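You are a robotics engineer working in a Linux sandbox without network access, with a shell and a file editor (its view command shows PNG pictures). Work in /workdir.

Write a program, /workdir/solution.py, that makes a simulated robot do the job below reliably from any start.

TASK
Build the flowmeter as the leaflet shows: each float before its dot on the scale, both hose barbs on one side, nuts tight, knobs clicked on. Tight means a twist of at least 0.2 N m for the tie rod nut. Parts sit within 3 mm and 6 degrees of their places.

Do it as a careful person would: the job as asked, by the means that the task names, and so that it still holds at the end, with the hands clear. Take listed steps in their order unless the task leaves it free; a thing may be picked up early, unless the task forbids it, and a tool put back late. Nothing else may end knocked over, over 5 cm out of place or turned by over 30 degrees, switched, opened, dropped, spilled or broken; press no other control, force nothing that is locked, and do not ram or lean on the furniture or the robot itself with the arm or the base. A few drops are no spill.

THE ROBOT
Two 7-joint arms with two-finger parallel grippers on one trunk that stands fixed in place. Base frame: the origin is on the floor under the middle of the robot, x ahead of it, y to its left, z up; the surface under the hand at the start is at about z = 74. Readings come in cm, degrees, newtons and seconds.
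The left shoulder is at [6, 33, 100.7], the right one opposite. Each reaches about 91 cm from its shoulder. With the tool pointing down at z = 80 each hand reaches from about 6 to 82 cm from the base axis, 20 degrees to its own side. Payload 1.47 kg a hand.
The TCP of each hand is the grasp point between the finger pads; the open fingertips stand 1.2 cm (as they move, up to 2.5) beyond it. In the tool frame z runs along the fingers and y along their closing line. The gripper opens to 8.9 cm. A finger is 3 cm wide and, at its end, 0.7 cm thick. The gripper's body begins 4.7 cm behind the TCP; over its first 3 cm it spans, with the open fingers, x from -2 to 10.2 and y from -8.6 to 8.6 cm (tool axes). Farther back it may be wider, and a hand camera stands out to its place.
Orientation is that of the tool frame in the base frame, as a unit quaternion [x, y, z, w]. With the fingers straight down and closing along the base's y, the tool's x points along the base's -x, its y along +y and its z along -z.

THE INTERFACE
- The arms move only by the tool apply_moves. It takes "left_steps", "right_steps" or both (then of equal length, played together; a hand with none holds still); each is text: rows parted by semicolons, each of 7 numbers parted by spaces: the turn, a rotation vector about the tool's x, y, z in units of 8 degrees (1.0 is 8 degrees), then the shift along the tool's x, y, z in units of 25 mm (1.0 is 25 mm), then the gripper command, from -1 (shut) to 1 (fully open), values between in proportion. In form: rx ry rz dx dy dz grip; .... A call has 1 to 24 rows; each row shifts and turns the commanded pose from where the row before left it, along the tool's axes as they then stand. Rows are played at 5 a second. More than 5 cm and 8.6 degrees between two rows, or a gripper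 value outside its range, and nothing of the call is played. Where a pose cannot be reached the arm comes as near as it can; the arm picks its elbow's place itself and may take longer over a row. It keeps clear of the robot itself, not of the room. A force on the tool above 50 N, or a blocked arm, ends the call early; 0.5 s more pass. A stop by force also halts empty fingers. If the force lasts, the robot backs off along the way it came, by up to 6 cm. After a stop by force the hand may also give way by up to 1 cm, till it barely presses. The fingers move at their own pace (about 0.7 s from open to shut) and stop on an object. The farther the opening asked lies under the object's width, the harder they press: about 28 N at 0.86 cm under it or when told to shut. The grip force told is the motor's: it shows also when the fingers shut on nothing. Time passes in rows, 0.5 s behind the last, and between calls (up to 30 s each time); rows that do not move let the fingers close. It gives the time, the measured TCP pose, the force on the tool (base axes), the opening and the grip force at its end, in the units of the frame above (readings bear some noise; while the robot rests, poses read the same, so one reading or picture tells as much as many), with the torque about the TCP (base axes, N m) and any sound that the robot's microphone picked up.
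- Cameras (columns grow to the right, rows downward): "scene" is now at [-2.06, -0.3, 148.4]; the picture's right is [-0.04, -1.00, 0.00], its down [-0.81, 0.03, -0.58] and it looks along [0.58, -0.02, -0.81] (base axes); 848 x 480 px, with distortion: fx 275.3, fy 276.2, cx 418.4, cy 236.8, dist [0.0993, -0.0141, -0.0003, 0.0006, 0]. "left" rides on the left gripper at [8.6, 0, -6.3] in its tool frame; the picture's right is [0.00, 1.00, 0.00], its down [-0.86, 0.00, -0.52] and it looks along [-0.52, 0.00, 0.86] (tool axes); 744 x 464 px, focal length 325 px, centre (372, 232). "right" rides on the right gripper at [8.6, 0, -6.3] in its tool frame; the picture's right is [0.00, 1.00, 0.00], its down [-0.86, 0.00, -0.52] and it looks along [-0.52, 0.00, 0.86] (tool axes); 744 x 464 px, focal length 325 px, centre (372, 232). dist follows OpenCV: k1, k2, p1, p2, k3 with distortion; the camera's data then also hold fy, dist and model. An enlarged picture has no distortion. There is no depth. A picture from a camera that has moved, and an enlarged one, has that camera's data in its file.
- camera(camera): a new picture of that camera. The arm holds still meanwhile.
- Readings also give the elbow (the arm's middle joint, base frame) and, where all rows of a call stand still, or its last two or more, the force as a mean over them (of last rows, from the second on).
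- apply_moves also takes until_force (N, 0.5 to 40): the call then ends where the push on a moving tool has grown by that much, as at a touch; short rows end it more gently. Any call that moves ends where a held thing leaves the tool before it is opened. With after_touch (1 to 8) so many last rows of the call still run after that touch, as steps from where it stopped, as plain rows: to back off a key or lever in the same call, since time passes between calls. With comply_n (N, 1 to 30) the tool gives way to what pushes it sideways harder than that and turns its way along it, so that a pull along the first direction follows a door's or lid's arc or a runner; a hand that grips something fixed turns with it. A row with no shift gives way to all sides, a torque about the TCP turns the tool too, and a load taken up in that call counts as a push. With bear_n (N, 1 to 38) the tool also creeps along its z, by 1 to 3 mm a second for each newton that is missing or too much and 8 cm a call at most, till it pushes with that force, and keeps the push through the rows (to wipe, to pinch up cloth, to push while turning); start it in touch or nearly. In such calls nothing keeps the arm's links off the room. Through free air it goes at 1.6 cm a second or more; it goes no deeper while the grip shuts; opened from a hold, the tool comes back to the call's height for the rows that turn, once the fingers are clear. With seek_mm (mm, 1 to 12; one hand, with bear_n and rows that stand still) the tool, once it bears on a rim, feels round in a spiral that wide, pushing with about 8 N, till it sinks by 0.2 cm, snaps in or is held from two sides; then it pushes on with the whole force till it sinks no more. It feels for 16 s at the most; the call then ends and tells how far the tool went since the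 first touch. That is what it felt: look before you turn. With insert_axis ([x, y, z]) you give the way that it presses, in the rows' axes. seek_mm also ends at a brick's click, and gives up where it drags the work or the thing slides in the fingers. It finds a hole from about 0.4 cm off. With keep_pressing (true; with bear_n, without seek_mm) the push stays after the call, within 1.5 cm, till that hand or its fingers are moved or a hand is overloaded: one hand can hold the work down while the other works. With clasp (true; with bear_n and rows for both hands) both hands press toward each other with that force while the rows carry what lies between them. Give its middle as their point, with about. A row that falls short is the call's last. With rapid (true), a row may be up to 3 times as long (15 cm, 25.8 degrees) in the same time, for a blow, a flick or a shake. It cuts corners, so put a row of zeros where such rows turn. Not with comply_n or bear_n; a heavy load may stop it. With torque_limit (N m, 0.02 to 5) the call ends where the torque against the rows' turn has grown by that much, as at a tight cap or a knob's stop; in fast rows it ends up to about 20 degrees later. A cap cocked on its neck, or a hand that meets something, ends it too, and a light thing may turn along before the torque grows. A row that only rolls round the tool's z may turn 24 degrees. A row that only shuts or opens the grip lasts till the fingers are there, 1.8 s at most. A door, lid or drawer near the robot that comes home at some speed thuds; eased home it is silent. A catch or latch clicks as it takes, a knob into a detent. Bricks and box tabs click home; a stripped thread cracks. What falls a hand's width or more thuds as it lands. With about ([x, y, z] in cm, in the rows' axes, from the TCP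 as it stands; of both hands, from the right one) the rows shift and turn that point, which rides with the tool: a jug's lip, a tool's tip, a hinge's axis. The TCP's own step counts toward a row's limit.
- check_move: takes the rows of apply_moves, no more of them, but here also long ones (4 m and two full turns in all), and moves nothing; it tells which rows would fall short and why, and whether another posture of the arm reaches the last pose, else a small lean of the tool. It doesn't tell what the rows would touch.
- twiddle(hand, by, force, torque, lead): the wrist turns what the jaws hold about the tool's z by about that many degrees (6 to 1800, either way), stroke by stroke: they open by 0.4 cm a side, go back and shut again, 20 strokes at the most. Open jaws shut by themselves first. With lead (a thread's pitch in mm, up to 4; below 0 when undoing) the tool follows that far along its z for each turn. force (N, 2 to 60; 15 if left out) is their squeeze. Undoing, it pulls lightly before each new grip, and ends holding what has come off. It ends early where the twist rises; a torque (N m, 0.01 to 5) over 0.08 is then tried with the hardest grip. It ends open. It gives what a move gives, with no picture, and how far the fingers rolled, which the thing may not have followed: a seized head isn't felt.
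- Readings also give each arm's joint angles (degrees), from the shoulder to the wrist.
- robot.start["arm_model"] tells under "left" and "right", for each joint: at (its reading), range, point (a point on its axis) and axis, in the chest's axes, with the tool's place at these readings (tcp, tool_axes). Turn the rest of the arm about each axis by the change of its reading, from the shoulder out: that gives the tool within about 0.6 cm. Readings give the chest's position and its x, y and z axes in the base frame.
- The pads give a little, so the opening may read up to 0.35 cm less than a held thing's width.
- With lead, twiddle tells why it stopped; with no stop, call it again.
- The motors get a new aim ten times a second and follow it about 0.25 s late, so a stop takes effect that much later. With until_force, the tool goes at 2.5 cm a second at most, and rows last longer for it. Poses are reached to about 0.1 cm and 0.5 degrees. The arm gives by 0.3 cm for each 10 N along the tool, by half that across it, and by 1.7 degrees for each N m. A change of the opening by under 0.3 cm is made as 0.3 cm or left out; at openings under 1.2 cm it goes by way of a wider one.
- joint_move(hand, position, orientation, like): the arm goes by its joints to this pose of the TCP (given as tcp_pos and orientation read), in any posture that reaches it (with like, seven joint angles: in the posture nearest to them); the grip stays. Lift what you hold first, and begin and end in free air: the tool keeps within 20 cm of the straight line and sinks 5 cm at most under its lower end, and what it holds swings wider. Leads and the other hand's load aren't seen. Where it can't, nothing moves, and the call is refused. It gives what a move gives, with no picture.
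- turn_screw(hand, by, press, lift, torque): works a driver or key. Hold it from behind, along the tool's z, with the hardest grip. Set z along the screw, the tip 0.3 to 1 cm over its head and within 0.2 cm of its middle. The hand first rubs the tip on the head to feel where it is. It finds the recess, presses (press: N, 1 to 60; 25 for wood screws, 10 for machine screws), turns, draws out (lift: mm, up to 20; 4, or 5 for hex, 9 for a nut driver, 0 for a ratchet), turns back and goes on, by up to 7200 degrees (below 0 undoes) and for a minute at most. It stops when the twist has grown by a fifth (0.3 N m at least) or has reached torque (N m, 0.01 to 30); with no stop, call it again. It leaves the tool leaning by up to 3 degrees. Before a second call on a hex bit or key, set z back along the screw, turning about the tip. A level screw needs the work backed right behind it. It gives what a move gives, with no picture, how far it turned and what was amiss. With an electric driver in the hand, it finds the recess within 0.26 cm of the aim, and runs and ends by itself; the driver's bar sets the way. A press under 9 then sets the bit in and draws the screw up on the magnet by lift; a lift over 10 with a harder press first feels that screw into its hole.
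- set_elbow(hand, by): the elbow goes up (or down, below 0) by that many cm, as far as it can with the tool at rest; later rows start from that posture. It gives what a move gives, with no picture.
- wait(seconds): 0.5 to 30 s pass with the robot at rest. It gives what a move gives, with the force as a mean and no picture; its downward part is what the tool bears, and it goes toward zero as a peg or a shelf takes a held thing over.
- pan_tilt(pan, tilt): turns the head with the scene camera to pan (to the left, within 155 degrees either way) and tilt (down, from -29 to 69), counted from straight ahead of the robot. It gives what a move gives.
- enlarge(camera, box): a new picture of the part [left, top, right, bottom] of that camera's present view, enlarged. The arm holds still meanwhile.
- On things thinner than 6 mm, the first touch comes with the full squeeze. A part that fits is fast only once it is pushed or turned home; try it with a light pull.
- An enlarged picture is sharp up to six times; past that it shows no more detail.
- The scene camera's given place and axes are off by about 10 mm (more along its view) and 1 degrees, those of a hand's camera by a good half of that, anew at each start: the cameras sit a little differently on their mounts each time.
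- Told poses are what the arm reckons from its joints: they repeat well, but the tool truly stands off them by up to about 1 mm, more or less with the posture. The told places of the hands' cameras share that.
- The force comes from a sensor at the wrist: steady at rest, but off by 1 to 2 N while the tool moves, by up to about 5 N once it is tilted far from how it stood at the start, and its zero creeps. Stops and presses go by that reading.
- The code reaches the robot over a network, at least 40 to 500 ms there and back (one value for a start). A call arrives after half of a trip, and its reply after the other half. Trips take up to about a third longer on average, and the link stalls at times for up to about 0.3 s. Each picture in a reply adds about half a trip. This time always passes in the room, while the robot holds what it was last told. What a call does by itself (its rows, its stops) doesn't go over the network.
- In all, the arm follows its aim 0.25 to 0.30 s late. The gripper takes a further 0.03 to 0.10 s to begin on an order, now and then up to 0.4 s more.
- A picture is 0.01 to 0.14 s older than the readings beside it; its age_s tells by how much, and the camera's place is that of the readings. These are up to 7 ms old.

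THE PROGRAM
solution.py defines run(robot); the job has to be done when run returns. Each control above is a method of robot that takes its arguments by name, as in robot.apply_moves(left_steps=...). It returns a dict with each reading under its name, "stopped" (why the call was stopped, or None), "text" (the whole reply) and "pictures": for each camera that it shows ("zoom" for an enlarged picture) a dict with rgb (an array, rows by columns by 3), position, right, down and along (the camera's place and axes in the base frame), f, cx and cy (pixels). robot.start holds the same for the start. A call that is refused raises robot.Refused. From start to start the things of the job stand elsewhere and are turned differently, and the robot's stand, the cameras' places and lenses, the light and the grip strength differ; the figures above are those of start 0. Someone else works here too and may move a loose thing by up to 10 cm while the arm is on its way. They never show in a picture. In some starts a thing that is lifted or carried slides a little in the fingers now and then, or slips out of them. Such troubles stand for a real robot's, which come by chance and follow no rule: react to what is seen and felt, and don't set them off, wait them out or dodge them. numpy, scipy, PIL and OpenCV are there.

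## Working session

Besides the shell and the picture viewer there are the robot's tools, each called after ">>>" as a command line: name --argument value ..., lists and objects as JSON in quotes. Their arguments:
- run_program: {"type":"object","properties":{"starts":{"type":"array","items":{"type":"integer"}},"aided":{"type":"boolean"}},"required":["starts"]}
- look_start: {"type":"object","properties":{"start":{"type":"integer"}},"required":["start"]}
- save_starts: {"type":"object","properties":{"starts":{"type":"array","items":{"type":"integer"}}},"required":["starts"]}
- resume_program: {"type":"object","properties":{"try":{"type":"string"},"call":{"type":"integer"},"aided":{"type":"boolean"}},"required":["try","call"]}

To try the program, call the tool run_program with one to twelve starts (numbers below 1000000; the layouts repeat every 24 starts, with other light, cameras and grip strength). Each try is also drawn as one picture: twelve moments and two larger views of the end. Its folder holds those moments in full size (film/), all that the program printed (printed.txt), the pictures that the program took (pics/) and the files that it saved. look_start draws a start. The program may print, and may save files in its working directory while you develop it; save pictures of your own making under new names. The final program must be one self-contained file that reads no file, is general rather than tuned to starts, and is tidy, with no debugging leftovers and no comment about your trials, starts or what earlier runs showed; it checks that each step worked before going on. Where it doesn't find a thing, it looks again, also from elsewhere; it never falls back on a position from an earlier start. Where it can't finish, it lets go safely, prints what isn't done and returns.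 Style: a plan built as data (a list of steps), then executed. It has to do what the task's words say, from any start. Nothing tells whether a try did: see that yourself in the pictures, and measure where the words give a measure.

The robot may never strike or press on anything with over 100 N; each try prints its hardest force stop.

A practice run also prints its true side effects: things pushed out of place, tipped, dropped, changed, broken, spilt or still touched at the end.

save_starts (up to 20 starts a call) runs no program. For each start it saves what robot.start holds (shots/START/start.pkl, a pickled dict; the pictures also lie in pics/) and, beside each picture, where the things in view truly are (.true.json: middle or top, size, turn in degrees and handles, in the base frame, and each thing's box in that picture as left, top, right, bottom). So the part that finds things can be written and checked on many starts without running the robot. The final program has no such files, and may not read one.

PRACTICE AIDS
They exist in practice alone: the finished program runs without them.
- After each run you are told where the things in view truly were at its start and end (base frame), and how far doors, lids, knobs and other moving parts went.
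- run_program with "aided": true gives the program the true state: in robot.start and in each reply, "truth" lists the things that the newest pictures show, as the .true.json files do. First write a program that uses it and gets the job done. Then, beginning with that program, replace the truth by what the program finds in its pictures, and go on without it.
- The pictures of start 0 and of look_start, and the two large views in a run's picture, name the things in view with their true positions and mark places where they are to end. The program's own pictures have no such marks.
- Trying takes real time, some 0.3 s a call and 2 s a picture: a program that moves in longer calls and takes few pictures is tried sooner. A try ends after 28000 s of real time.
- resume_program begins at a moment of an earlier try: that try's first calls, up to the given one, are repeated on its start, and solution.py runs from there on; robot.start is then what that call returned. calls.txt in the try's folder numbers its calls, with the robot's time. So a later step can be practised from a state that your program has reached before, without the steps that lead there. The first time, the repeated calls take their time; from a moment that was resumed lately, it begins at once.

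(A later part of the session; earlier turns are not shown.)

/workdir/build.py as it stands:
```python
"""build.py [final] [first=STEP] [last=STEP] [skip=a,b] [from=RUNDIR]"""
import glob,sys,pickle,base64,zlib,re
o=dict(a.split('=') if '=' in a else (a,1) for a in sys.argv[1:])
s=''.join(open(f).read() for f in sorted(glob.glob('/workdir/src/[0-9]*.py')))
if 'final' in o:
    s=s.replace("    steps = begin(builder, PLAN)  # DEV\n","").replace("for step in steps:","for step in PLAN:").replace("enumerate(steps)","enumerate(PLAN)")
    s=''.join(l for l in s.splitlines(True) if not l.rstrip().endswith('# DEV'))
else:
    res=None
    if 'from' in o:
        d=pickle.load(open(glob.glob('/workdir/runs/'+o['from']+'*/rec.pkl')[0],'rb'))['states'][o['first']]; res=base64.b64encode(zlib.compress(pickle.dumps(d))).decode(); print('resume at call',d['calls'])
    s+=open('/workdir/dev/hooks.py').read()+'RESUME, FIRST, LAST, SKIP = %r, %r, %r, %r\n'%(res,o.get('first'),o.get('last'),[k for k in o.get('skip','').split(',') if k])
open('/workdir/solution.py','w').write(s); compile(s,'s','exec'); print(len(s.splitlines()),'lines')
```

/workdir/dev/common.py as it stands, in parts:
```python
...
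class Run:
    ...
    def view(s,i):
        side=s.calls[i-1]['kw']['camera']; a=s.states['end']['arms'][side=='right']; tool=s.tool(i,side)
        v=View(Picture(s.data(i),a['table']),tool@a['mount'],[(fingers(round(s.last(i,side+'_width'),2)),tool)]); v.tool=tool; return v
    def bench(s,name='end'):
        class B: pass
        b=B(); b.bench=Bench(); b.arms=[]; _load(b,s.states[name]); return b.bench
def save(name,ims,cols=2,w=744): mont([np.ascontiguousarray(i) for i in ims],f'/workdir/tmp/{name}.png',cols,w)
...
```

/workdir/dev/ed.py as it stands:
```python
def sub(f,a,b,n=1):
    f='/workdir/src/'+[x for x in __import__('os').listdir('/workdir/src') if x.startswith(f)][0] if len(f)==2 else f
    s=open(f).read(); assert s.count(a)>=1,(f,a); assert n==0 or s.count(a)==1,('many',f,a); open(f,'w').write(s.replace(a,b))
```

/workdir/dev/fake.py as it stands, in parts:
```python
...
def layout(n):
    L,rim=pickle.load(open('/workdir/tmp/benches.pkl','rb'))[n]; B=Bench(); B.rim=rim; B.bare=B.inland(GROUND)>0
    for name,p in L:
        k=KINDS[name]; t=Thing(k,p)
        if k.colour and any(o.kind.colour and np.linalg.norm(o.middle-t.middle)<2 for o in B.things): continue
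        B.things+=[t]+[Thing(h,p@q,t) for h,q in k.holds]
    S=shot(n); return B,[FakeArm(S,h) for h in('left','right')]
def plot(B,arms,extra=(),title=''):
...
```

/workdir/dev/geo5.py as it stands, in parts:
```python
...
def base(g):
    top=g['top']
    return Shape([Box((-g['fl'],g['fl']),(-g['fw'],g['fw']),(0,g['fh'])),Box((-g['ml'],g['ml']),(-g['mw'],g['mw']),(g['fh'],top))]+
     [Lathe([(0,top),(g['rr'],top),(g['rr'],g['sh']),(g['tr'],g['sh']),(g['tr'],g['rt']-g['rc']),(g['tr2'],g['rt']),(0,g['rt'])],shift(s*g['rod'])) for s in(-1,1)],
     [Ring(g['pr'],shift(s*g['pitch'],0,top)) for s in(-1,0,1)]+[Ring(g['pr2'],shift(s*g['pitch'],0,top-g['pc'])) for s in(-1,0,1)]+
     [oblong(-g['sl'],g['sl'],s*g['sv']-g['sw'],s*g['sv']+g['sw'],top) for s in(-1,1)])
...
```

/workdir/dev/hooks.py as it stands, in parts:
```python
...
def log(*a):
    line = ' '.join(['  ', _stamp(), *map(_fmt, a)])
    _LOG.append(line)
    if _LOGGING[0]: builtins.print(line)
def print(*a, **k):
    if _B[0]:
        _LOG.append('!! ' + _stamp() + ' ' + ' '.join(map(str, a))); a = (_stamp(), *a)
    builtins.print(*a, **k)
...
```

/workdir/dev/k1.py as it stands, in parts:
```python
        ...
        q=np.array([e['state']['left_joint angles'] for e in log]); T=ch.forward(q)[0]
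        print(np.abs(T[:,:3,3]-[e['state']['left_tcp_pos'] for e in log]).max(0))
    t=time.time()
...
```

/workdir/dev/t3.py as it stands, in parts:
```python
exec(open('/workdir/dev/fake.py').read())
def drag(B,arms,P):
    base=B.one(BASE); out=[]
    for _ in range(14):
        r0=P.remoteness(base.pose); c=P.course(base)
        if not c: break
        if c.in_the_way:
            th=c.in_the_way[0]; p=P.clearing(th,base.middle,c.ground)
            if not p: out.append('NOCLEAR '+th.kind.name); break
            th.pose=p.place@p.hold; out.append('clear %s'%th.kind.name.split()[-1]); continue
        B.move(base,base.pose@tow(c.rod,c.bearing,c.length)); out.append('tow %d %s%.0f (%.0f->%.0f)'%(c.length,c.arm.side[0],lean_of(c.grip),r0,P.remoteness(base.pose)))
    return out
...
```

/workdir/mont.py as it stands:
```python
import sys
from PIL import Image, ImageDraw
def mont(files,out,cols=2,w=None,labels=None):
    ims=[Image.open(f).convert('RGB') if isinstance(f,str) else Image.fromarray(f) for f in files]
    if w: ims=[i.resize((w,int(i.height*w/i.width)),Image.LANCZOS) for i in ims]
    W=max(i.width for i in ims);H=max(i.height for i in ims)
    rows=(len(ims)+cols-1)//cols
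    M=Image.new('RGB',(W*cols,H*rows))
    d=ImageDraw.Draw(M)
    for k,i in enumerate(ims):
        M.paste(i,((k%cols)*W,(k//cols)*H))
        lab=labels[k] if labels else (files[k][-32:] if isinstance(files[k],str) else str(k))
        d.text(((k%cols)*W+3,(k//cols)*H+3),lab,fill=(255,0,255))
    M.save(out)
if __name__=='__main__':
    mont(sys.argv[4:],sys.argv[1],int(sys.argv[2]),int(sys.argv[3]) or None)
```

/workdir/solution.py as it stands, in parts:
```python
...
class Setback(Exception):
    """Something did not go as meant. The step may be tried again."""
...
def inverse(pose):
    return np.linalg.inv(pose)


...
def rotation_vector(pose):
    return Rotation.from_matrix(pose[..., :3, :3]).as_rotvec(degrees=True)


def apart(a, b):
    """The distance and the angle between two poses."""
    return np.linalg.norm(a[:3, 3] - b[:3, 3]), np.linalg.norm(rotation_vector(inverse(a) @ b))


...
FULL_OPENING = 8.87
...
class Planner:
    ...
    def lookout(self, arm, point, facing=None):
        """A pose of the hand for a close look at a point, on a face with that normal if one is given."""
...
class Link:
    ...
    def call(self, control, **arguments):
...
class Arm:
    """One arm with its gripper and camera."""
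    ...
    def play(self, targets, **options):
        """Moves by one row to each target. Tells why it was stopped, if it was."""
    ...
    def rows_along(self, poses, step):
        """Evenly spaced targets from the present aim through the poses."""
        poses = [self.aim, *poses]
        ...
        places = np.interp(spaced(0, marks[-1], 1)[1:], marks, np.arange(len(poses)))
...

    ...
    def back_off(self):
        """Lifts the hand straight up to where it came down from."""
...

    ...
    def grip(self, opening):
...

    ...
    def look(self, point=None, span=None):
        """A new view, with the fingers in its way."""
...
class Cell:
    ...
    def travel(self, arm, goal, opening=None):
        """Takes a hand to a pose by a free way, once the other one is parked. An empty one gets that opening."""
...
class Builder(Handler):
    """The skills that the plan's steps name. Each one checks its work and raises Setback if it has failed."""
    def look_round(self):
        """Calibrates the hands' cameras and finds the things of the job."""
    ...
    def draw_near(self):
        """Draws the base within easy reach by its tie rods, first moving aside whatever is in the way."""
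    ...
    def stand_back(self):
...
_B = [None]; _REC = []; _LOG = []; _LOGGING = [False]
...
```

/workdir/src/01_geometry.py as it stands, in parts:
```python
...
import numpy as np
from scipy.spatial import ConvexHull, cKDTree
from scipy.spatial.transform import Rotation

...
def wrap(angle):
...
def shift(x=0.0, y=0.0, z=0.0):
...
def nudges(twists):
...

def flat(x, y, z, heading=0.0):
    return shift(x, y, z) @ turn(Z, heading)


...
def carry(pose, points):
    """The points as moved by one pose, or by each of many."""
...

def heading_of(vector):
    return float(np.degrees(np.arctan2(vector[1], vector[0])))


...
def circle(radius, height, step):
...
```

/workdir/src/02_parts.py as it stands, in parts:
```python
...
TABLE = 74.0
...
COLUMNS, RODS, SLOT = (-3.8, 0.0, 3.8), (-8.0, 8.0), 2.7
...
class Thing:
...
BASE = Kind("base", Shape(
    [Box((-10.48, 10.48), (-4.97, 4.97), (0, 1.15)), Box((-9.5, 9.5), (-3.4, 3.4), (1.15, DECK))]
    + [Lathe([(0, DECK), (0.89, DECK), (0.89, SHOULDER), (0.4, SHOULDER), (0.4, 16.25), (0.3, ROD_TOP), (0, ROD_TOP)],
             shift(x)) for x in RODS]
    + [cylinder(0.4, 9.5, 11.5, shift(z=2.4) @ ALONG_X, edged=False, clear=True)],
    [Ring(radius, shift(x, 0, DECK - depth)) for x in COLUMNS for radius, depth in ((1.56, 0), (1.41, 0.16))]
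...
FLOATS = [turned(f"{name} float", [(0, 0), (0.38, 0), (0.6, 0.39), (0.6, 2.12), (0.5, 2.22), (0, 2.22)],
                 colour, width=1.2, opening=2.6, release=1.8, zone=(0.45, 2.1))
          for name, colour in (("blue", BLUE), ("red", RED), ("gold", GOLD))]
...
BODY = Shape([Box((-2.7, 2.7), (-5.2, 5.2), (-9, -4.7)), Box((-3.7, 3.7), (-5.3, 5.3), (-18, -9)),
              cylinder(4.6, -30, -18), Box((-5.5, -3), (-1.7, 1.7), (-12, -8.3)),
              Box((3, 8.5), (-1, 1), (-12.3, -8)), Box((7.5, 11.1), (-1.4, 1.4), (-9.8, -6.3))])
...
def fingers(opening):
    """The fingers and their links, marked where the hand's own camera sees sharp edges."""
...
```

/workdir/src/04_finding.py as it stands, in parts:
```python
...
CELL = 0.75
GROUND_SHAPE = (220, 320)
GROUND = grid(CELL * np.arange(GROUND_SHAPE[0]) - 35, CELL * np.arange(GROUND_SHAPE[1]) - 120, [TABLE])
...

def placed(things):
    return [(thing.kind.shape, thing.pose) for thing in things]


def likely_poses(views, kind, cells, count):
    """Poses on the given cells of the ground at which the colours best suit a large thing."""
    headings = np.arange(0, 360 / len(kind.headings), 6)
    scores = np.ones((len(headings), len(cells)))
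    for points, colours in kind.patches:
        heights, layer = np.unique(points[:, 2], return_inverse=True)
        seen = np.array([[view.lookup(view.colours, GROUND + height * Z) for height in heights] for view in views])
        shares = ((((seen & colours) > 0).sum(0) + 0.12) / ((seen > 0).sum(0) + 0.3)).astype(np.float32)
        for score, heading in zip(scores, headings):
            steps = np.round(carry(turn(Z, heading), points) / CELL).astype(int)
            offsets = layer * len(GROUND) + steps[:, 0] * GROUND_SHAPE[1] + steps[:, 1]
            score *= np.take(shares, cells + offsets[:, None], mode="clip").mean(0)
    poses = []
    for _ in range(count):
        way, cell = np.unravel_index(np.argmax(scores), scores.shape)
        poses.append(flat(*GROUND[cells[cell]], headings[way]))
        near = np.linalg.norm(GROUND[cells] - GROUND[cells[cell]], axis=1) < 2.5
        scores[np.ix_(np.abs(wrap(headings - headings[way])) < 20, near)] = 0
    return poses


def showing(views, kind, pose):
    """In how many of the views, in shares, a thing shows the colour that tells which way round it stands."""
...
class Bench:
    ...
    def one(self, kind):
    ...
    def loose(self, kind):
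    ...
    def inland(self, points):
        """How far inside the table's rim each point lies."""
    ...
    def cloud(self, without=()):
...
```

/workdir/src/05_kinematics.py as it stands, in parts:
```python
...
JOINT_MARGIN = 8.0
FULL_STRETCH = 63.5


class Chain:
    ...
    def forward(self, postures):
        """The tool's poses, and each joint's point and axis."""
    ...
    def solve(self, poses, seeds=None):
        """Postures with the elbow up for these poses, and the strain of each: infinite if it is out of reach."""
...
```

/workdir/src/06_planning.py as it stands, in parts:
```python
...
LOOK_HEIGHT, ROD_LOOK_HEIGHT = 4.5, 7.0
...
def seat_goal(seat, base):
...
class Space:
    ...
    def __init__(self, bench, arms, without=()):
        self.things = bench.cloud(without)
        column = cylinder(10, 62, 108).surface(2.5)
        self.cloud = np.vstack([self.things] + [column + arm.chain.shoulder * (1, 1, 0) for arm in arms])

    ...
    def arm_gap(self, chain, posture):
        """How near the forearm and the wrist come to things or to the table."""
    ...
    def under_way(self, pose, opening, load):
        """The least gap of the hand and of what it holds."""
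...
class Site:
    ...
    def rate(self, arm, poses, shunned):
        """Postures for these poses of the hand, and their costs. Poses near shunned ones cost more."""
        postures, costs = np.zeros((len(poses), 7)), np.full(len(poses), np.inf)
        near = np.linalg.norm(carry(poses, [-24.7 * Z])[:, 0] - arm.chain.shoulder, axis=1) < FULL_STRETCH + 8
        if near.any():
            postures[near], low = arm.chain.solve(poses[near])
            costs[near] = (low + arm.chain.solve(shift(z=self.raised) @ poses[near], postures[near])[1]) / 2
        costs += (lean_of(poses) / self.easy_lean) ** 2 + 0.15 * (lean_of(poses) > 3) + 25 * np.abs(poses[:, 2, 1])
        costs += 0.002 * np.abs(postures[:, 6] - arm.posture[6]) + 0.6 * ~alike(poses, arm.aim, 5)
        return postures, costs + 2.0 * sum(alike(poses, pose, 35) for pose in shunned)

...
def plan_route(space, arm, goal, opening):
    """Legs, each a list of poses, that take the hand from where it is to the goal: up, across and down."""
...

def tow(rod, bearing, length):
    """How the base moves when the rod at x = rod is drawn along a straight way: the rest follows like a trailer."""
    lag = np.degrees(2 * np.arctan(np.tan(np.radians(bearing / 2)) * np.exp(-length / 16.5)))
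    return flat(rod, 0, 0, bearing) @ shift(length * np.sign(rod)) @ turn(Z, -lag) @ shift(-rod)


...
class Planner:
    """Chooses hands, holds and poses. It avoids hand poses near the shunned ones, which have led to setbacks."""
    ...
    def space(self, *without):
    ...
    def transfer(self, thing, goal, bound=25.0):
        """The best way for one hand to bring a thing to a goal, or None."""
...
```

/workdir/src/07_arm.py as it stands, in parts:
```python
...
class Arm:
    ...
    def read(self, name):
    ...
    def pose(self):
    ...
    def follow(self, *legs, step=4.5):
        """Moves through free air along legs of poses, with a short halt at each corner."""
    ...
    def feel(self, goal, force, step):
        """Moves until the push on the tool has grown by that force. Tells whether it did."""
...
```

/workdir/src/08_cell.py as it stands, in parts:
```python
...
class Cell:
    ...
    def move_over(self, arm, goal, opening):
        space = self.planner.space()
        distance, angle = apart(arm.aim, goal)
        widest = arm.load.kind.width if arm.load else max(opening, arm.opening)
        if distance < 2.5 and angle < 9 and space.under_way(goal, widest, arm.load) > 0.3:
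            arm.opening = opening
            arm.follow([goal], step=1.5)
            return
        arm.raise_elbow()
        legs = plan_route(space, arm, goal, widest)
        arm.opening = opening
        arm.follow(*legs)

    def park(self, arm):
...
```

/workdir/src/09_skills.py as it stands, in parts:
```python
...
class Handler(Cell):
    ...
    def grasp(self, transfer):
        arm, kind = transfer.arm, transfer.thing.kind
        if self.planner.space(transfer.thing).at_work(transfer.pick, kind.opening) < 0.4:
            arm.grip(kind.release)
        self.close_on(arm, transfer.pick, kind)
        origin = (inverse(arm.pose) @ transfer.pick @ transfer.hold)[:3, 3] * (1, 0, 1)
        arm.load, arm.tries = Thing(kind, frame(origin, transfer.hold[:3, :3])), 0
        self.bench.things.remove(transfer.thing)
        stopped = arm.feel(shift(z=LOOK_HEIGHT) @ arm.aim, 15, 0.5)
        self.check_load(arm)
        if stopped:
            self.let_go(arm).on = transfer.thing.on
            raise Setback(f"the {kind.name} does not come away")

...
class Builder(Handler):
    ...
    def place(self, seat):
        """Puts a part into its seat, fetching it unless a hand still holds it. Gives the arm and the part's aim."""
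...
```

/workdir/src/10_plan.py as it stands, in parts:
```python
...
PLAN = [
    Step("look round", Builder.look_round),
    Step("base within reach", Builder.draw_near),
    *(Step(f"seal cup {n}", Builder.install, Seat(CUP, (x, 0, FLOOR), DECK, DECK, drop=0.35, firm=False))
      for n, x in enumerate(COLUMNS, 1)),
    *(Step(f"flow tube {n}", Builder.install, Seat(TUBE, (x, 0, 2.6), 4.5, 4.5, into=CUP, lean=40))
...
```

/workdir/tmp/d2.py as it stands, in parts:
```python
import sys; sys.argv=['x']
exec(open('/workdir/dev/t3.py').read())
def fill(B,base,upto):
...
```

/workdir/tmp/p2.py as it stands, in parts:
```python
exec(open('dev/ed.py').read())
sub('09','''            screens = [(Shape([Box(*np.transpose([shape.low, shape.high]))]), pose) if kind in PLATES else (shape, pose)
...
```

```bash
cd /workdir && grep -l "left the tool\|slipped" runs/*/log.txt runs/*/printed.txt 2>/dev/null | head -20; grep -h "left the tool\|slipped" runs/0[01][0-4]*/printed.txt | cut -c1-160 | head; ls runs/015_start46; ls runs/015_start46/pics | sed -n 1,5p; python - <<'E'
exec(open('/workdir/dev/common.py').read())
R=Run('015_start46'); print([i for i in R.files if 160<i<215])
R2=Run('015_start31'); print([i for i in R2.files if 80<i<140])
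ims=[R.view(i).picture.rgb for i in (185,192)]+[R2.view(i).picture.rgb for i in (112,131)]
save('a',ims,2,744)
E
```

```text
runs/015_start26/log.txt
runs/015_start31/log.txt
runs/015_start33/log.txt
runs/015_start46/log.txt
runs/015_start26/printed.txt
runs/015_start31/printed.txt
runs/015_start33/printed.txt
runs/015_start46/printed.txt
calls.txt
film
film.png
log.txt
pics
printed.txt
rec.pkl
solution.py
000_left.json
000_left.png
000_right.json
000_right.png
000_scene.json
[166, 168, 175, 177, 179, 183, 185, 188, 190, 192, 194, 196, 201, 203, 205, 209, 213]
[82, 89, 91, 93, 97, 99, 101, 103, 105, 111, 112, 117, 119, 121, 123, 125, 127, 129, 131, 132, 137]
```

View /workdir/tmp/a.png

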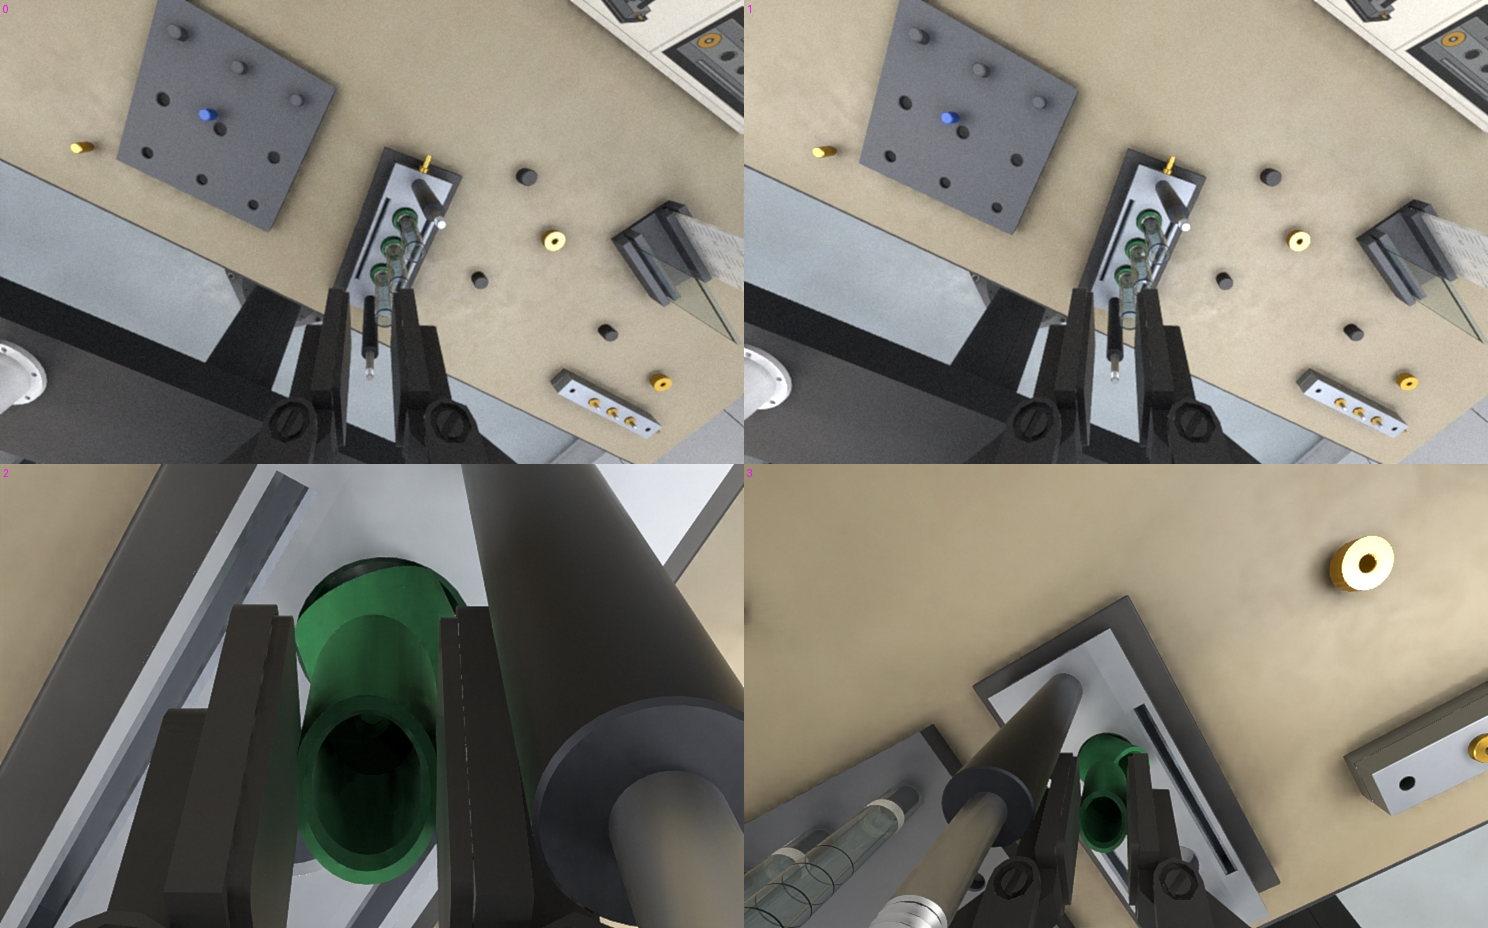

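```bash
cd /workdir && cp -r src old/src_015b && python - <<'E'
exec(open('dev/ed.py').read())
sub('01','from scipy.spatial import ConvexHull, cKDTree\n','from scipy.ndimage import gaussian_filter1d\nfrom scipy.sparse.csgraph import dijkstra\nfrom scipy.spatial import ConvexHull, cKDTree\n')
sub('01','''def flat(x, y, z, heading=0.0):''','''def flats(points, headings):
    return nudges(np.column_stack([points, np.outer(headings, Z)]))


def flat(x, y, z, heading=0.0):''')
sub('01','''def heading_of(vector):
    return float(np.degrees(np.arctan2(vector[1], vector[0])))''','''def heading_of(vector):
    return np.degrees(np.arctan2(vector[..., 1], vector[..., 0]))''')
sub('04','''def placed(things):
    return [(thing.kind.shape, thing.pose) for thing in things]
''','''def placed(things):
    return [(thing.kind.shape, thing.pose) for thing in things]


class Relief:
    """A map of the height of the highest of some points within a margin."""
    STEP = CELL / 3

    def __init__(self, cloud, margin):
        self.heights = np.full(3 * np.array(GROUND_SHAPE), TABLE, np.float32)
        np.maximum.at(self.heights, self.cells(cloud), cloud[:, 2])
        size = 2 * round(margin / self.STEP) + 1
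        self.heights = cv2.dilate(self.heights, cv2.getStructuringElement(cv2.MORPH_ELLIPSE, (size, size)))

    def cells(self, points):
        return tuple(np.clip((points[..., k] - GROUND[0, k]) / self.STEP + 0.5, 0, size - 1).astype(int)
                     for k, size in enumerate(self.heights.shape))

    def at(self, points):
        return self.heights[self.cells(points)]

    def lift(self, poses, points):
        """How far each pose must rise to bring all of the points that ride with it above the map."""
        points = carry(poses, points)
        return (self.at(points) - points[..., 2]).max(1)
''')
sub('06','''def tow(rod, bearing, length):''','''def cheapest_way(spots, tolls, start, end):
    """A smooth line over some of the spots from start to end, along which the tolls add up to the least."""
    tree = cKDTree(spots)
    links = tree.sparse_distance_matrix(tree, 4.6 * CELL, output_type="coo_matrix")
    links.data *= tolls[links.row] + tolls[links.col]
    first, last = tree.query([start, end])[1]
    way, onward = [first], dijkstra(links, indices=last, return_predecessors=True)[1]
    while onward[way[-1]] >= 0:
        way.append(onward[way[-1]])
    corners = np.vstack([start, spots[way[1:-1]], end])
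    marks = np.append(0, np.cumsum(np.linalg.norm(np.diff(corners, axis=0), axis=1)))
    line = np.column_stack([np.interp(np.linspace(0, marks[-1], 100), marks, values) for values in corners.T])
    padded = np.pad(line, ((99, 99), (0, 0)), "reflect", reflect_type="odd")
    return gaussian_filter1d(padded, 150 / marks[-1], axis=0)[99:-99]


def low_route(space, arm, goal):
    """Legs that carry a load low and over bare table, where it takes least harm if it slips. None if there are none."""
    chain, start, end = arm.chain, arm.aim[:3, 3] * (1, 1, 0), goal[:3, 3] * (1, 1, 0)
    final, strain = chain.solve(goal)
    if np.isinf(strain[0]) or np.linalg.norm(end - start) < 4:
        return None
    postures = np.linspace(arm.posture, final[0], 200)
    swing = chain.forward(postures)[0]
    load = carry(arm.load.pose, arm.load.kind.shape.cloud)
    points = np.vstack([load, fingers(arm.load.kind.width).cloud, BODY.cloud])

    def distances(spots):
        return np.linalg.norm(spots - start, axis=1), np.linalg.norm(spots - end, axis=1)

    def hand_over(spots):
        """For each spot: the hand's pose over it, at height zero, and a posture that is near that."""
        gone, left = distances(spots)
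        stage = np.round(199 * np.clip((gone / (gone + left) - 0.12) / 0.68, 0, 1)).astype(int)
        poses = swing[stage]
        veer = heading_of(spots - chain.shoulder) - heading_of(poses[:, :3, 3] - chain.shoulder)
        veer = wrap(veer) * np.minimum(np.minimum(stage, 199 - stage) / 50, 1)
        poses[:, :3, 3] = 0
        return flats(spots, veer) @ poses, postures[stage]

    spots = GROUND.reshape(*GROUND_SHAPE, 3)[::2, ::2].reshape(-1, 3) * (1, 1, 0)
    spots = spots[sum(distances(spots)) < np.linalg.norm(end - start) + 45]
    poses, wide = hand_over(spots)[0], Relief(space.cloud, 2.5)
    poses[:, 2, 3] = wide.lift(poses, points[np.unique(np.round(points / 2.5), axis=0, return_index=True)[1]])
    wrists = carry(poses, [-WRIST * Z])[:, 0] - chain.shoulder
    tolls = (1 + 0.4 * (poses[:, 2, 3] - poses[:, 2, 3].min()) + 6 * (wide.at(spots) > TABLE + 0.5)
             + (np.maximum(14 - space.bench.inland(spots), 0) / 4) ** 2
             + (np.maximum(np.linalg.norm(wrists, axis=1) - FULL_STRETCH + 7, 0) / 1.5) ** 2
             + (np.maximum(28 - np.linalg.norm(wrists[:, :2], axis=1), 0) / 2) ** 2)
    line = cheapest_way(spots, tolls, start, end)
    poses, seeds = hand_over(line)
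    heights = Relief(space.cloud, 1.25).lift(poses, points) + 1.5
    heights[[0, -1]] = np.maximum(heights[[0, -1]], (arm.aim[2, 3], goal[2, 3]))
    ramps = 2 * np.linalg.norm(line[1] - line[0]) * np.abs(np.arange(len(line))[:, None] - np.arange(len(line)))
    poses[:, 2, 3] = (heights - ramps).max(1)
    postures, strain = chain.solve(poses, seeds)
    if np.isinf(strain).any() or np.abs(np.diff(postures, axis=0)).max() > 20 or any(
            space.arm_gap(chain, posture) < 1.5 for posture in postures[::6]):
        return None
    return [[poses[0]], list(poses[1:]), [goal]]


def tow(rod, bearing, length):''')
sub('06','''        self.things = bench.cloud(without)
''','''        self.bench, self.things = bench, bench.cloud(without)
''')
sub('06','[-24.7 * Z]','[-WRIST * Z]')
sub('05','FULL_STRETCH = 63.5\n','FULL_STRETCH = 63.5  # from the shoulder to the wrist\nWRIST = 24.7         # from the wrist to the TCP\n')
sub('08','''        legs = plan_route(space, arm, goal, widest)
        arm.opening = opening
        arm.follow(*legs)
''','''        legs = arm.load and low_route(space, arm, goal) or plan_route(space, arm, goal, widest)
        log("route", len(legs[1]), [round(leg[-1][2, 3] - TABLE, 1) for leg in legs]) if arm.load else None  # DEV
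        arm.opening = opening
        arm.follow(*legs, step=2.0 if arm.load else 4.5)
''')
sub('09','''        stopped = arm.feel(shift(z=LOOK_HEIGHT) @ arm.aim, 15, 0.5)''','''        stopped = arm.feel(shift(z=LOOK_HEIGHT if transfer.thing.on else 2.0) @ arm.aim, 15, 0.5)''')
E
cat > dev/t4.py <<'E'
exec(open('/workdir/dev/fake.py').read())
src=open('/workdir/dev/t3.py').read(); exec(src[src.index('def drag'):src.index('nodrag=')])
ims=[]
for n in [int(a) for a in sys.argv[1:] if a.isdigit()]:
    B,arms=layout(n); P=Planner(B,arms); base=B.one(BASE); drag(B,arms,P); im=plot(B,arms,title=str(n)); out=[]
    s_=4; PP=lambda p:np.round(np.stack([(75-p[...,1])*s_,(90-p[...,0])*s_],-1)).astype(np.int32)
    for step in PLAN:
        s=step.seat
        if not s: continue
        if not s.kind: s=replace(s,kind=FLOATS[COLUMNS.index(s.place[0])])
        g=seat_goal(s,base.pose); c=B.loose(s.kind)
        ps=[p for p in(P.transfer(t,g) for t in c) if p]
        if not c: B.things.append(Thing(s.kind,base.pose@shift(*s.place),base,s)); continue
        th=c[0]
        if ps:
            p=min(ps,key=lambda p:p.cost); th=p.thing
            a=p.arm; a.aim=shift(z=LOOK_HEIGHT if th.on else 2)@p.pick; a.posture=a.chain.solve(a.aim)[0][0]; a.load=Thing(s.kind,p.hold)
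            sp=P.space(th); t=time.time(); r=low_route(sp,a,shift(z=g.hover)@p.place); t=time.time()-t
            if r:
                poses=np.array(r[0]+r[1]); h=np.array([carry(q@p.hold,s.kind.shape.cloud)[:,2].min()-TABLE for q in poses]); hov=carry(r[2][0]@p.hold,s.kind.shape.cloud)[:,2].min()-TABLE
                gap=min(sp.under_way(q,s.kind.width,a.load) for q in poses[::2])
                out.append('%s med %.0f max %.0f hov %.0f gap %.1f'%(step.name.split()[-2] if step.name[-1].isdigit() else step.name,np.median(h),h.max(),hov,gap))
                for u,z in zip(PP(poses[:,:3,3]),h): cv2.circle(im,tuple(map(int,u)),1,(int(min(255,z*16)),0,int(max(0,255-z*16))),-1)
            else: out.append(step.name+' NONE')
            a.load=None
        th.pose=base.pose@shift(*s.place); th.on=base; th.seat=s
    print(n,'t %.2f'%t,' | '.join(out),flush=True); ims.append(im)
save('routes',ims,2,750)
E
python dev/t4.py 0 7 9 21
```

```text
0 t 0.07 cup med 6 max 16 hov 6 gap 1.3 | cup med 2 max 7 hov 6 gap 1.5 | cup med 11 max 18 hov 6 gap 1.5 | tube med 3 max 7 hov 7 gap 1.3 | tube med 3 max 10 hov 7 gap 1.5 | tube med 5 max 15 hov 7 gap 1.4 | float med 3 max 15 hov 15 gap 1.4 | float med 2 max 17 hov 15 gap 1.5 | float med 8 max 18 hov 15 gap 1.5 | stop med 4 max 15 hov 15 gap 1.5 | stop med 6 max 15 hov 15 gap 1.5 | stop med 2 max 18 hov 15 gap 1.5 | tube guard med 4 max 18 hov 6 gap 1.5 | scale plate med 4 max 7 hov 6 gap 1.5 | valve block med 18 max 19 hov 19 gap 1.5 | nut med 7 max 19 hov 19 gap 1.5 | nut med 2 max 19 hov 19 gap 1.5 | knob med 2 max 19 hov 19 gap 1.5 | knob med 4 max 19 hov 19 gap 1.3 | knob med 4 max 19 hov 19 gap 1.5
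7 t 0.06 cup med 7 max 16 hov 6 gap 1.4 | cup med 6 max 12 hov 6 gap 1.4 | cup med 2 max 15 hov 6 gap 1.4 | tube med 3 max 13 hov 7 gap 1.5 | tube med 3 max 15 hov 7 gap 1.5 | tube med 3 max 7 hov 7 gap 1.5 | float med 3 max 16 hov 15 gap 1.5 | float med 3 max 15 hov 15 gap 1.5 | float med 4 max 15 hov 15 gap 1.5 | stop med 3 max 15 hov 15 gap 1.5 | stop med 2 max 15 hov 15 gap 1.5 | stop med 5 max 15 hov 15 gap 1.5 | tube guard med 2 max 7 hov 6 gap 1.5 | scale plate med 3 max 18 hov 6 gap 1.3 | valve block med 12 max 19 hov 19 gap 1.5 | nut med 2 max 19 hov 19 gap 1.4 | nut med 12 max 19 hov 19 gap 1.5 | knob med 2 max 19 hov 19 gap 1.4 | knob med 9 max 19 hov 19 gap 1.5
9 t 0.06 cup med 5 max 18 hov 6 gap 1.5 | cup med 7 max 7 hov 6 gap 1.5 | cup med 6 max 16 hov 6 gap 1.5 | tube med 2 max 7 hov 7 gap 1.4 | tube med 3 max 7 hov 7 gap 1.4 | tube med 3 max 9 hov 7 gap 1.5 | float med 3 max 15 hov 15 gap 1.5 | float med 2 max 15 hov 15 gap 1.5 | float med 2 max 15 hov 15 gap 1.5 | stop med 3 max 16 hov 15 gap 1.5 | stop med 3 max 15 hov 15 gap 1.5 | stop med 12 max 17 hov 15 gap 1.5 | tube guard med 4 max 7 hov 6 gap 1.5 | scale plate med 6 max 18 hov 6 gap 1.5 | valve block med 18 max 19 hov 19 gap 1.5 | nut med 2 max 19 hov 19 gap 1.5 | nut med 13 max 19 hov 19 gap 1.5 | knob med 3 max 19 hov 19 gap 1.5 | knob med 13 max 19 hov 19 gap 1.5 | knob med 10 max 19 hov 19 gap 1.5
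21 t 0.06 cup med 7 max 16 hov 6 gap 1.5 | cup med 3 max 7 hov 6 gap 1.4 | cup med 2 max 16 hov 6 gap 1.4 | tube med 3 max 18 hov 7 gap 1.5 | tube med 4 max 15 hov 7 gap 1.5 | tube med 5 max 15 hov 7 gap 1.5 | float med 3 max 18 hov 15 gap 1.5 | float med 3 max 18 hov 15 gap 1.5 | float med 4 max 16 hov 15 gap 1.5 | stop med 2 max 15 hov 15 gap 1.5 | stop med 13 max 18 hov 15 gap 1.5 | stop med 3 max 18 hov 15 gap 1.5 | tube guard med 3 max 7 hov 6 gap 1.4 | scale plate med 4 max 16 hov 6 gap 1.5 | valve block med 5 max 19 hov 19 gap 1.4 | nut med 12 max 19 hov 19 gap 1.5 | nut med 13 max 19 hov 19 gap 1.5 | knob med 12 max 19 hov 19 gap 1.4 | knob med 13 max 19 hov 19 gap 1.5 | knob med 2 max 19 hov 19 gap 1.5
```

View /workdir/tmp/routes.png

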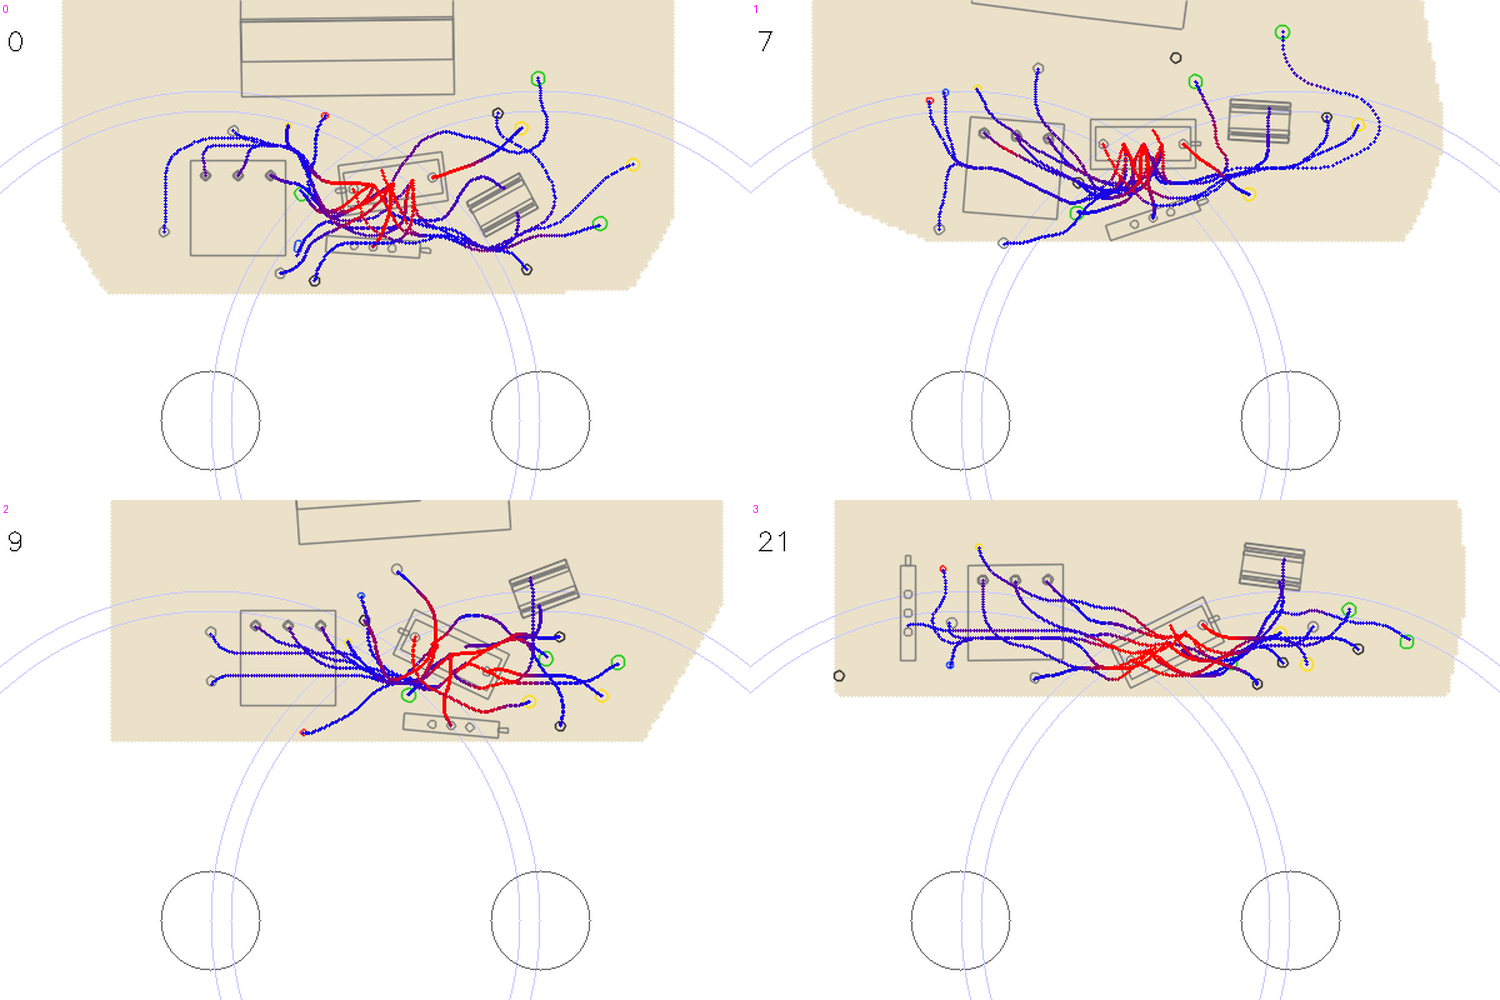

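```bash
cd /workdir && sed -i "s/out.append('%s med %.0f max %.0f hov %.0f gap %.1f'%(\(.*\),gap))/out.append('%s med %.0f max %.0f hov %.0f end %.0f gap %.1f eg %.1f lean %.0f'%(\1,h[-1],gap,sp.under_way(r[2][0],s.kind.width,a.load),lean_of(r[2][0]))) if h.max()>hov+2 else 0/; s/hov %.0f end %.0f gap %.1f eg/hov %.0f end %.0f gap %.1f eg/" dev/t4.py && python dev/t4.py 0 7 9 21 | tr '|' '\n'
```

```text
0 t 0.06 cup med 6 max 16 hov 6 end 16 gap 1.3 eg 0.5 lean 23 
 cup med 11 max 18 hov 6 end 16 gap 1.5 eg 0.2 lean 15 
 tube med 3 max 10 hov 7 end 7 gap 1.5 eg 1.8 lean 0 
 tube med 5 max 15 hov 7 end 11 gap 1.4 eg 1.6 lean 0 
 float med 8 max 18 hov 15 end 15 gap 1.5 eg 2.1 lean 0 
 stop med 2 max 18 hov 15 end 15 gap 1.5 eg 2.1 lean 0 
 tube guard med 4 max 18 hov 6 end 15 gap 1.5 eg 1.2 lean 0
7 t 0.06 cup med 7 max 16 hov 6 end 16 gap 1.4 eg 0.5 lean 23 
 cup med 6 max 12 hov 6 end 6 gap 1.4 eg 1.7 lean 8 
 cup med 2 max 15 hov 6 end 15 gap 1.4 eg 0.6 lean 30 
 tube med 3 max 13 hov 7 end 7 gap 1.5 eg 2.2 lean 0 
 tube med 3 max 15 hov 7 end 12 gap 1.5 eg 1.8 lean 0 
 scale plate med 3 max 18 hov 6 end 15 gap 1.3 eg 1.2 lean 0
9 t 0.06 cup med 5 max 18 hov 6 end 16 gap 1.5 eg 0.5 lean 23 
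 cup med 6 max 16 hov 6 end 16 gap 1.5 eg 0.2 lean 15 
 tube med 3 max 9 hov 7 end 9 gap 1.5 eg 1.4 lean 8 
 scale plate med 6 max 18 hov 6 end 7 gap 1.5 eg 1.2 lean 0
21 t 0.07 cup med 7 max 16 hov 6 end 16 gap 1.5 eg 0.5 lean 23 
 cup med 2 max 16 hov 6 end 16 gap 1.4 eg 0.2 lean 15 
 tube med 3 max 18 hov 7 end 14 gap 1.5 eg 2.2 lean 0 
 tube med 4 max 15 hov 7 end 13 gap 1.5 eg 1.8 lean 15 
 tube med 5 max 15 hov 7 end 13 gap 1.5 eg 1.8 lean 23 
 float med 3 max 18 hov 15 end 16 gap 1.5 eg 1.9 lean 8 
 float med 3 max 18 hov 15 end 15 gap 1.5 eg 2.2 lean 8 
 stop med 13 max 18 hov 15 end 15 gap 1.5 eg 2.2 lean 8 
 stop med 3 max 18 hov 15 end 15 gap 1.5 eg 1.7 lean 15 
 scale plate med 4 max 16 hov 6 end 15 gap 1.5 eg 1.2 lean 23
```

```bash
cd /workdir && cat > dev/drops.py <<'E'

# DEV: lets a load go in mid-carry, to try the recovery
import random
_STEP = [None]
_mark = mark
def mark(b, step):
    _STEP[0] = step.name; _mark(b, step)
_follow = Arm.follow
def _drop_follow(self, *legs, step=4.5):
    share = DROPS.get(_STEP[0])
    if not (self.load and len(legs) == 3 and share is not None):
        return _follow(self, *legs, step=step)
    del DROPS[_STEP[0]]
    start, targets = self.aim, []
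    for leg in legs:
        if len(leg) > 1 or max(np.divide(apart(self.aim, leg[0]), (0.05, 0.3))) > 1:
            targets += [self.aim] * bool(targets) + self.rows_along(leg, step); self.aim = targets[-1]
    self.aim = start
    k = int(share * len(targets)); targets = (targets + [targets[-1]] * 4)[:k + 3]
    if len(targets) > 24:
        self.play(targets[:-24]); k -= len(targets) - 24; targets = targets[-24:]
    rows = []
    for n, target in enumerate(targets):
        change, self.aim = inverse(self.aim) @ target, target
        opening = 0.0 if n < k else self.load.kind.release
        rows.append(" ".join(f"{x:.6f}" for x in (*rotation_vector(change) / 8, *change[:3, 3] / 2.5, 2 * opening / FULL_OPENING - 1)))
    at = targets[min(k + 1, len(targets) - 1)] @ self.load.pose
    print('DROP', self.load.kind.name, 'share %.2f' % share, 'at', at[:3, 3] - TABLE * Z, 'in base', carry(inverse(_B[0].bench.one(BASE).pose), at[:3, 3]))
    self.link.call("apply_moves", **{f"{self.side}_steps": ";".join(rows)})
    self.grip(0.0); self.aim = self.pose; _B[0].dropped = at
    raise Setback("the held thing left the tool")
Arm.follow = _drop_follow
DROPS = {}
E
cat > dev/exp1.py <<'E'

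def _run(robot):
    b = Builder(robot); _B[0] = b; rnd = random.Random(int(robot.start['left_tcp_pos'][0] * 1000))
    b.look_round(); b.draw_near(); base = b.bench.one(BASE)
    for step in PLAN[2:-1]:
        seat = step.seat if step.seat.kind else replace(step.seat, kind=FLOATS[COLUMNS.index(step.seat.place[0])])
        mark(b, step); DROPS[step.name] = rnd.uniform(0.1, 1.0); b.dropped = None; b.planner.shunned = []
        if not b.bench.loose(seat.kind): continue
        try: b.place(seat)
        except Setback as e: print(step.name, e)
        for arm in b.arms:
            if b.dropped is not None and arm.load:
                arm.load = None
                try:
                    b.link.call('wait', seconds=3)
                    pose = b.planner.lookout(arm, b.dropped[:3, 3] * (1, 1, 0) + (TABLE + 20) * Z); b.travel(arm, pose, 1.5); arm.look()
                    print('SEEN', len(_REC), [(t['name'], t.get('middle')) for t in b.link.readings.get('truth', []) if seat.kind.name.split()[-1] in t['name']])
                except Setback as e: print('look', e)
            arm.load = None
            try: arm.back_off()
            except Setback: pass
    b.stand_back()
E
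python - <<'E'
s=open('/workdir/build.py').read()
s=s.replace("open('/workdir/solution.py','w')","if 'with' in o:\n    s+=''.join(open('/workdir/dev/%s.py'%k).read() for k in o['with'].split(','))\nopen('/workdir/solution.py','w')")
open('/workdir/build.py','w').write(s)
E
python build.py with=drops,exp1; python -c "
import json;t=json.load(open('/workdir/shots/0/pics/000_scene.true.json'));print(str(t)[:900])"
```

```text
2398 lines
{'time_s': 0.0, 'things': [{'name': 'flowmeter base', 'centre': [53.4, -3.0, 82.2], 'size': [22.0, 10.0, 16.5], 'yaw': 98.0, 'tilt': 0, 'foot_top_z': [74.0, 90.5], 'box': [385, 195, 453, 249]}, {'name': 'seal cup', 'centre': [51.4, 14.8, 75.1], 'size': [2.8, 2.8, 2.3], 'yaw': 8.0, 'tilt': 0, 'foot_top_z': [74.0, 76.3], 'box': [359, 231, 369, 242]}, {'name': 'flow tube', 'centre': [55.0, 34.0, 80.7], 'size': [2.0, 2.0, 10.5], 'yaw': -90.0, 'tilt': 0, 'foot_top_z': [75.5, 86.0], 'box': [290, 204, 309, 230]}, {'name': 'blue float', 'centre': [40.9, 15.5, 74.6], 'size': [1.2, 1.2, 2.2], 'yaw': 176.0, 'tilt': 90, 'foot_top_z': [73.8, 75.3], 'box': [354, 264, 363, 268]}, {'name': 'float stop', 'centre': [43.8, 42.3, 74.9], 'size': [2.0, 2.0, 1.8], 'yaw': 173.0, 'tilt': 0, 'foot_top_z': [74.0, 75.8], 'box': [265, 255, 273, 262]}, {'name': 'seal cup', 'centre': [45.4, -44.9, 75.1], 'size': [2.8,
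```

```bash
cd /workdir && sed -i "s/(t\['name'\], t.get('middle'))/(t.get('centre'), t.get('tilt'))/" dev/exp1.py && python build.py with=drops,exp1
```

```text
2398 lines
```

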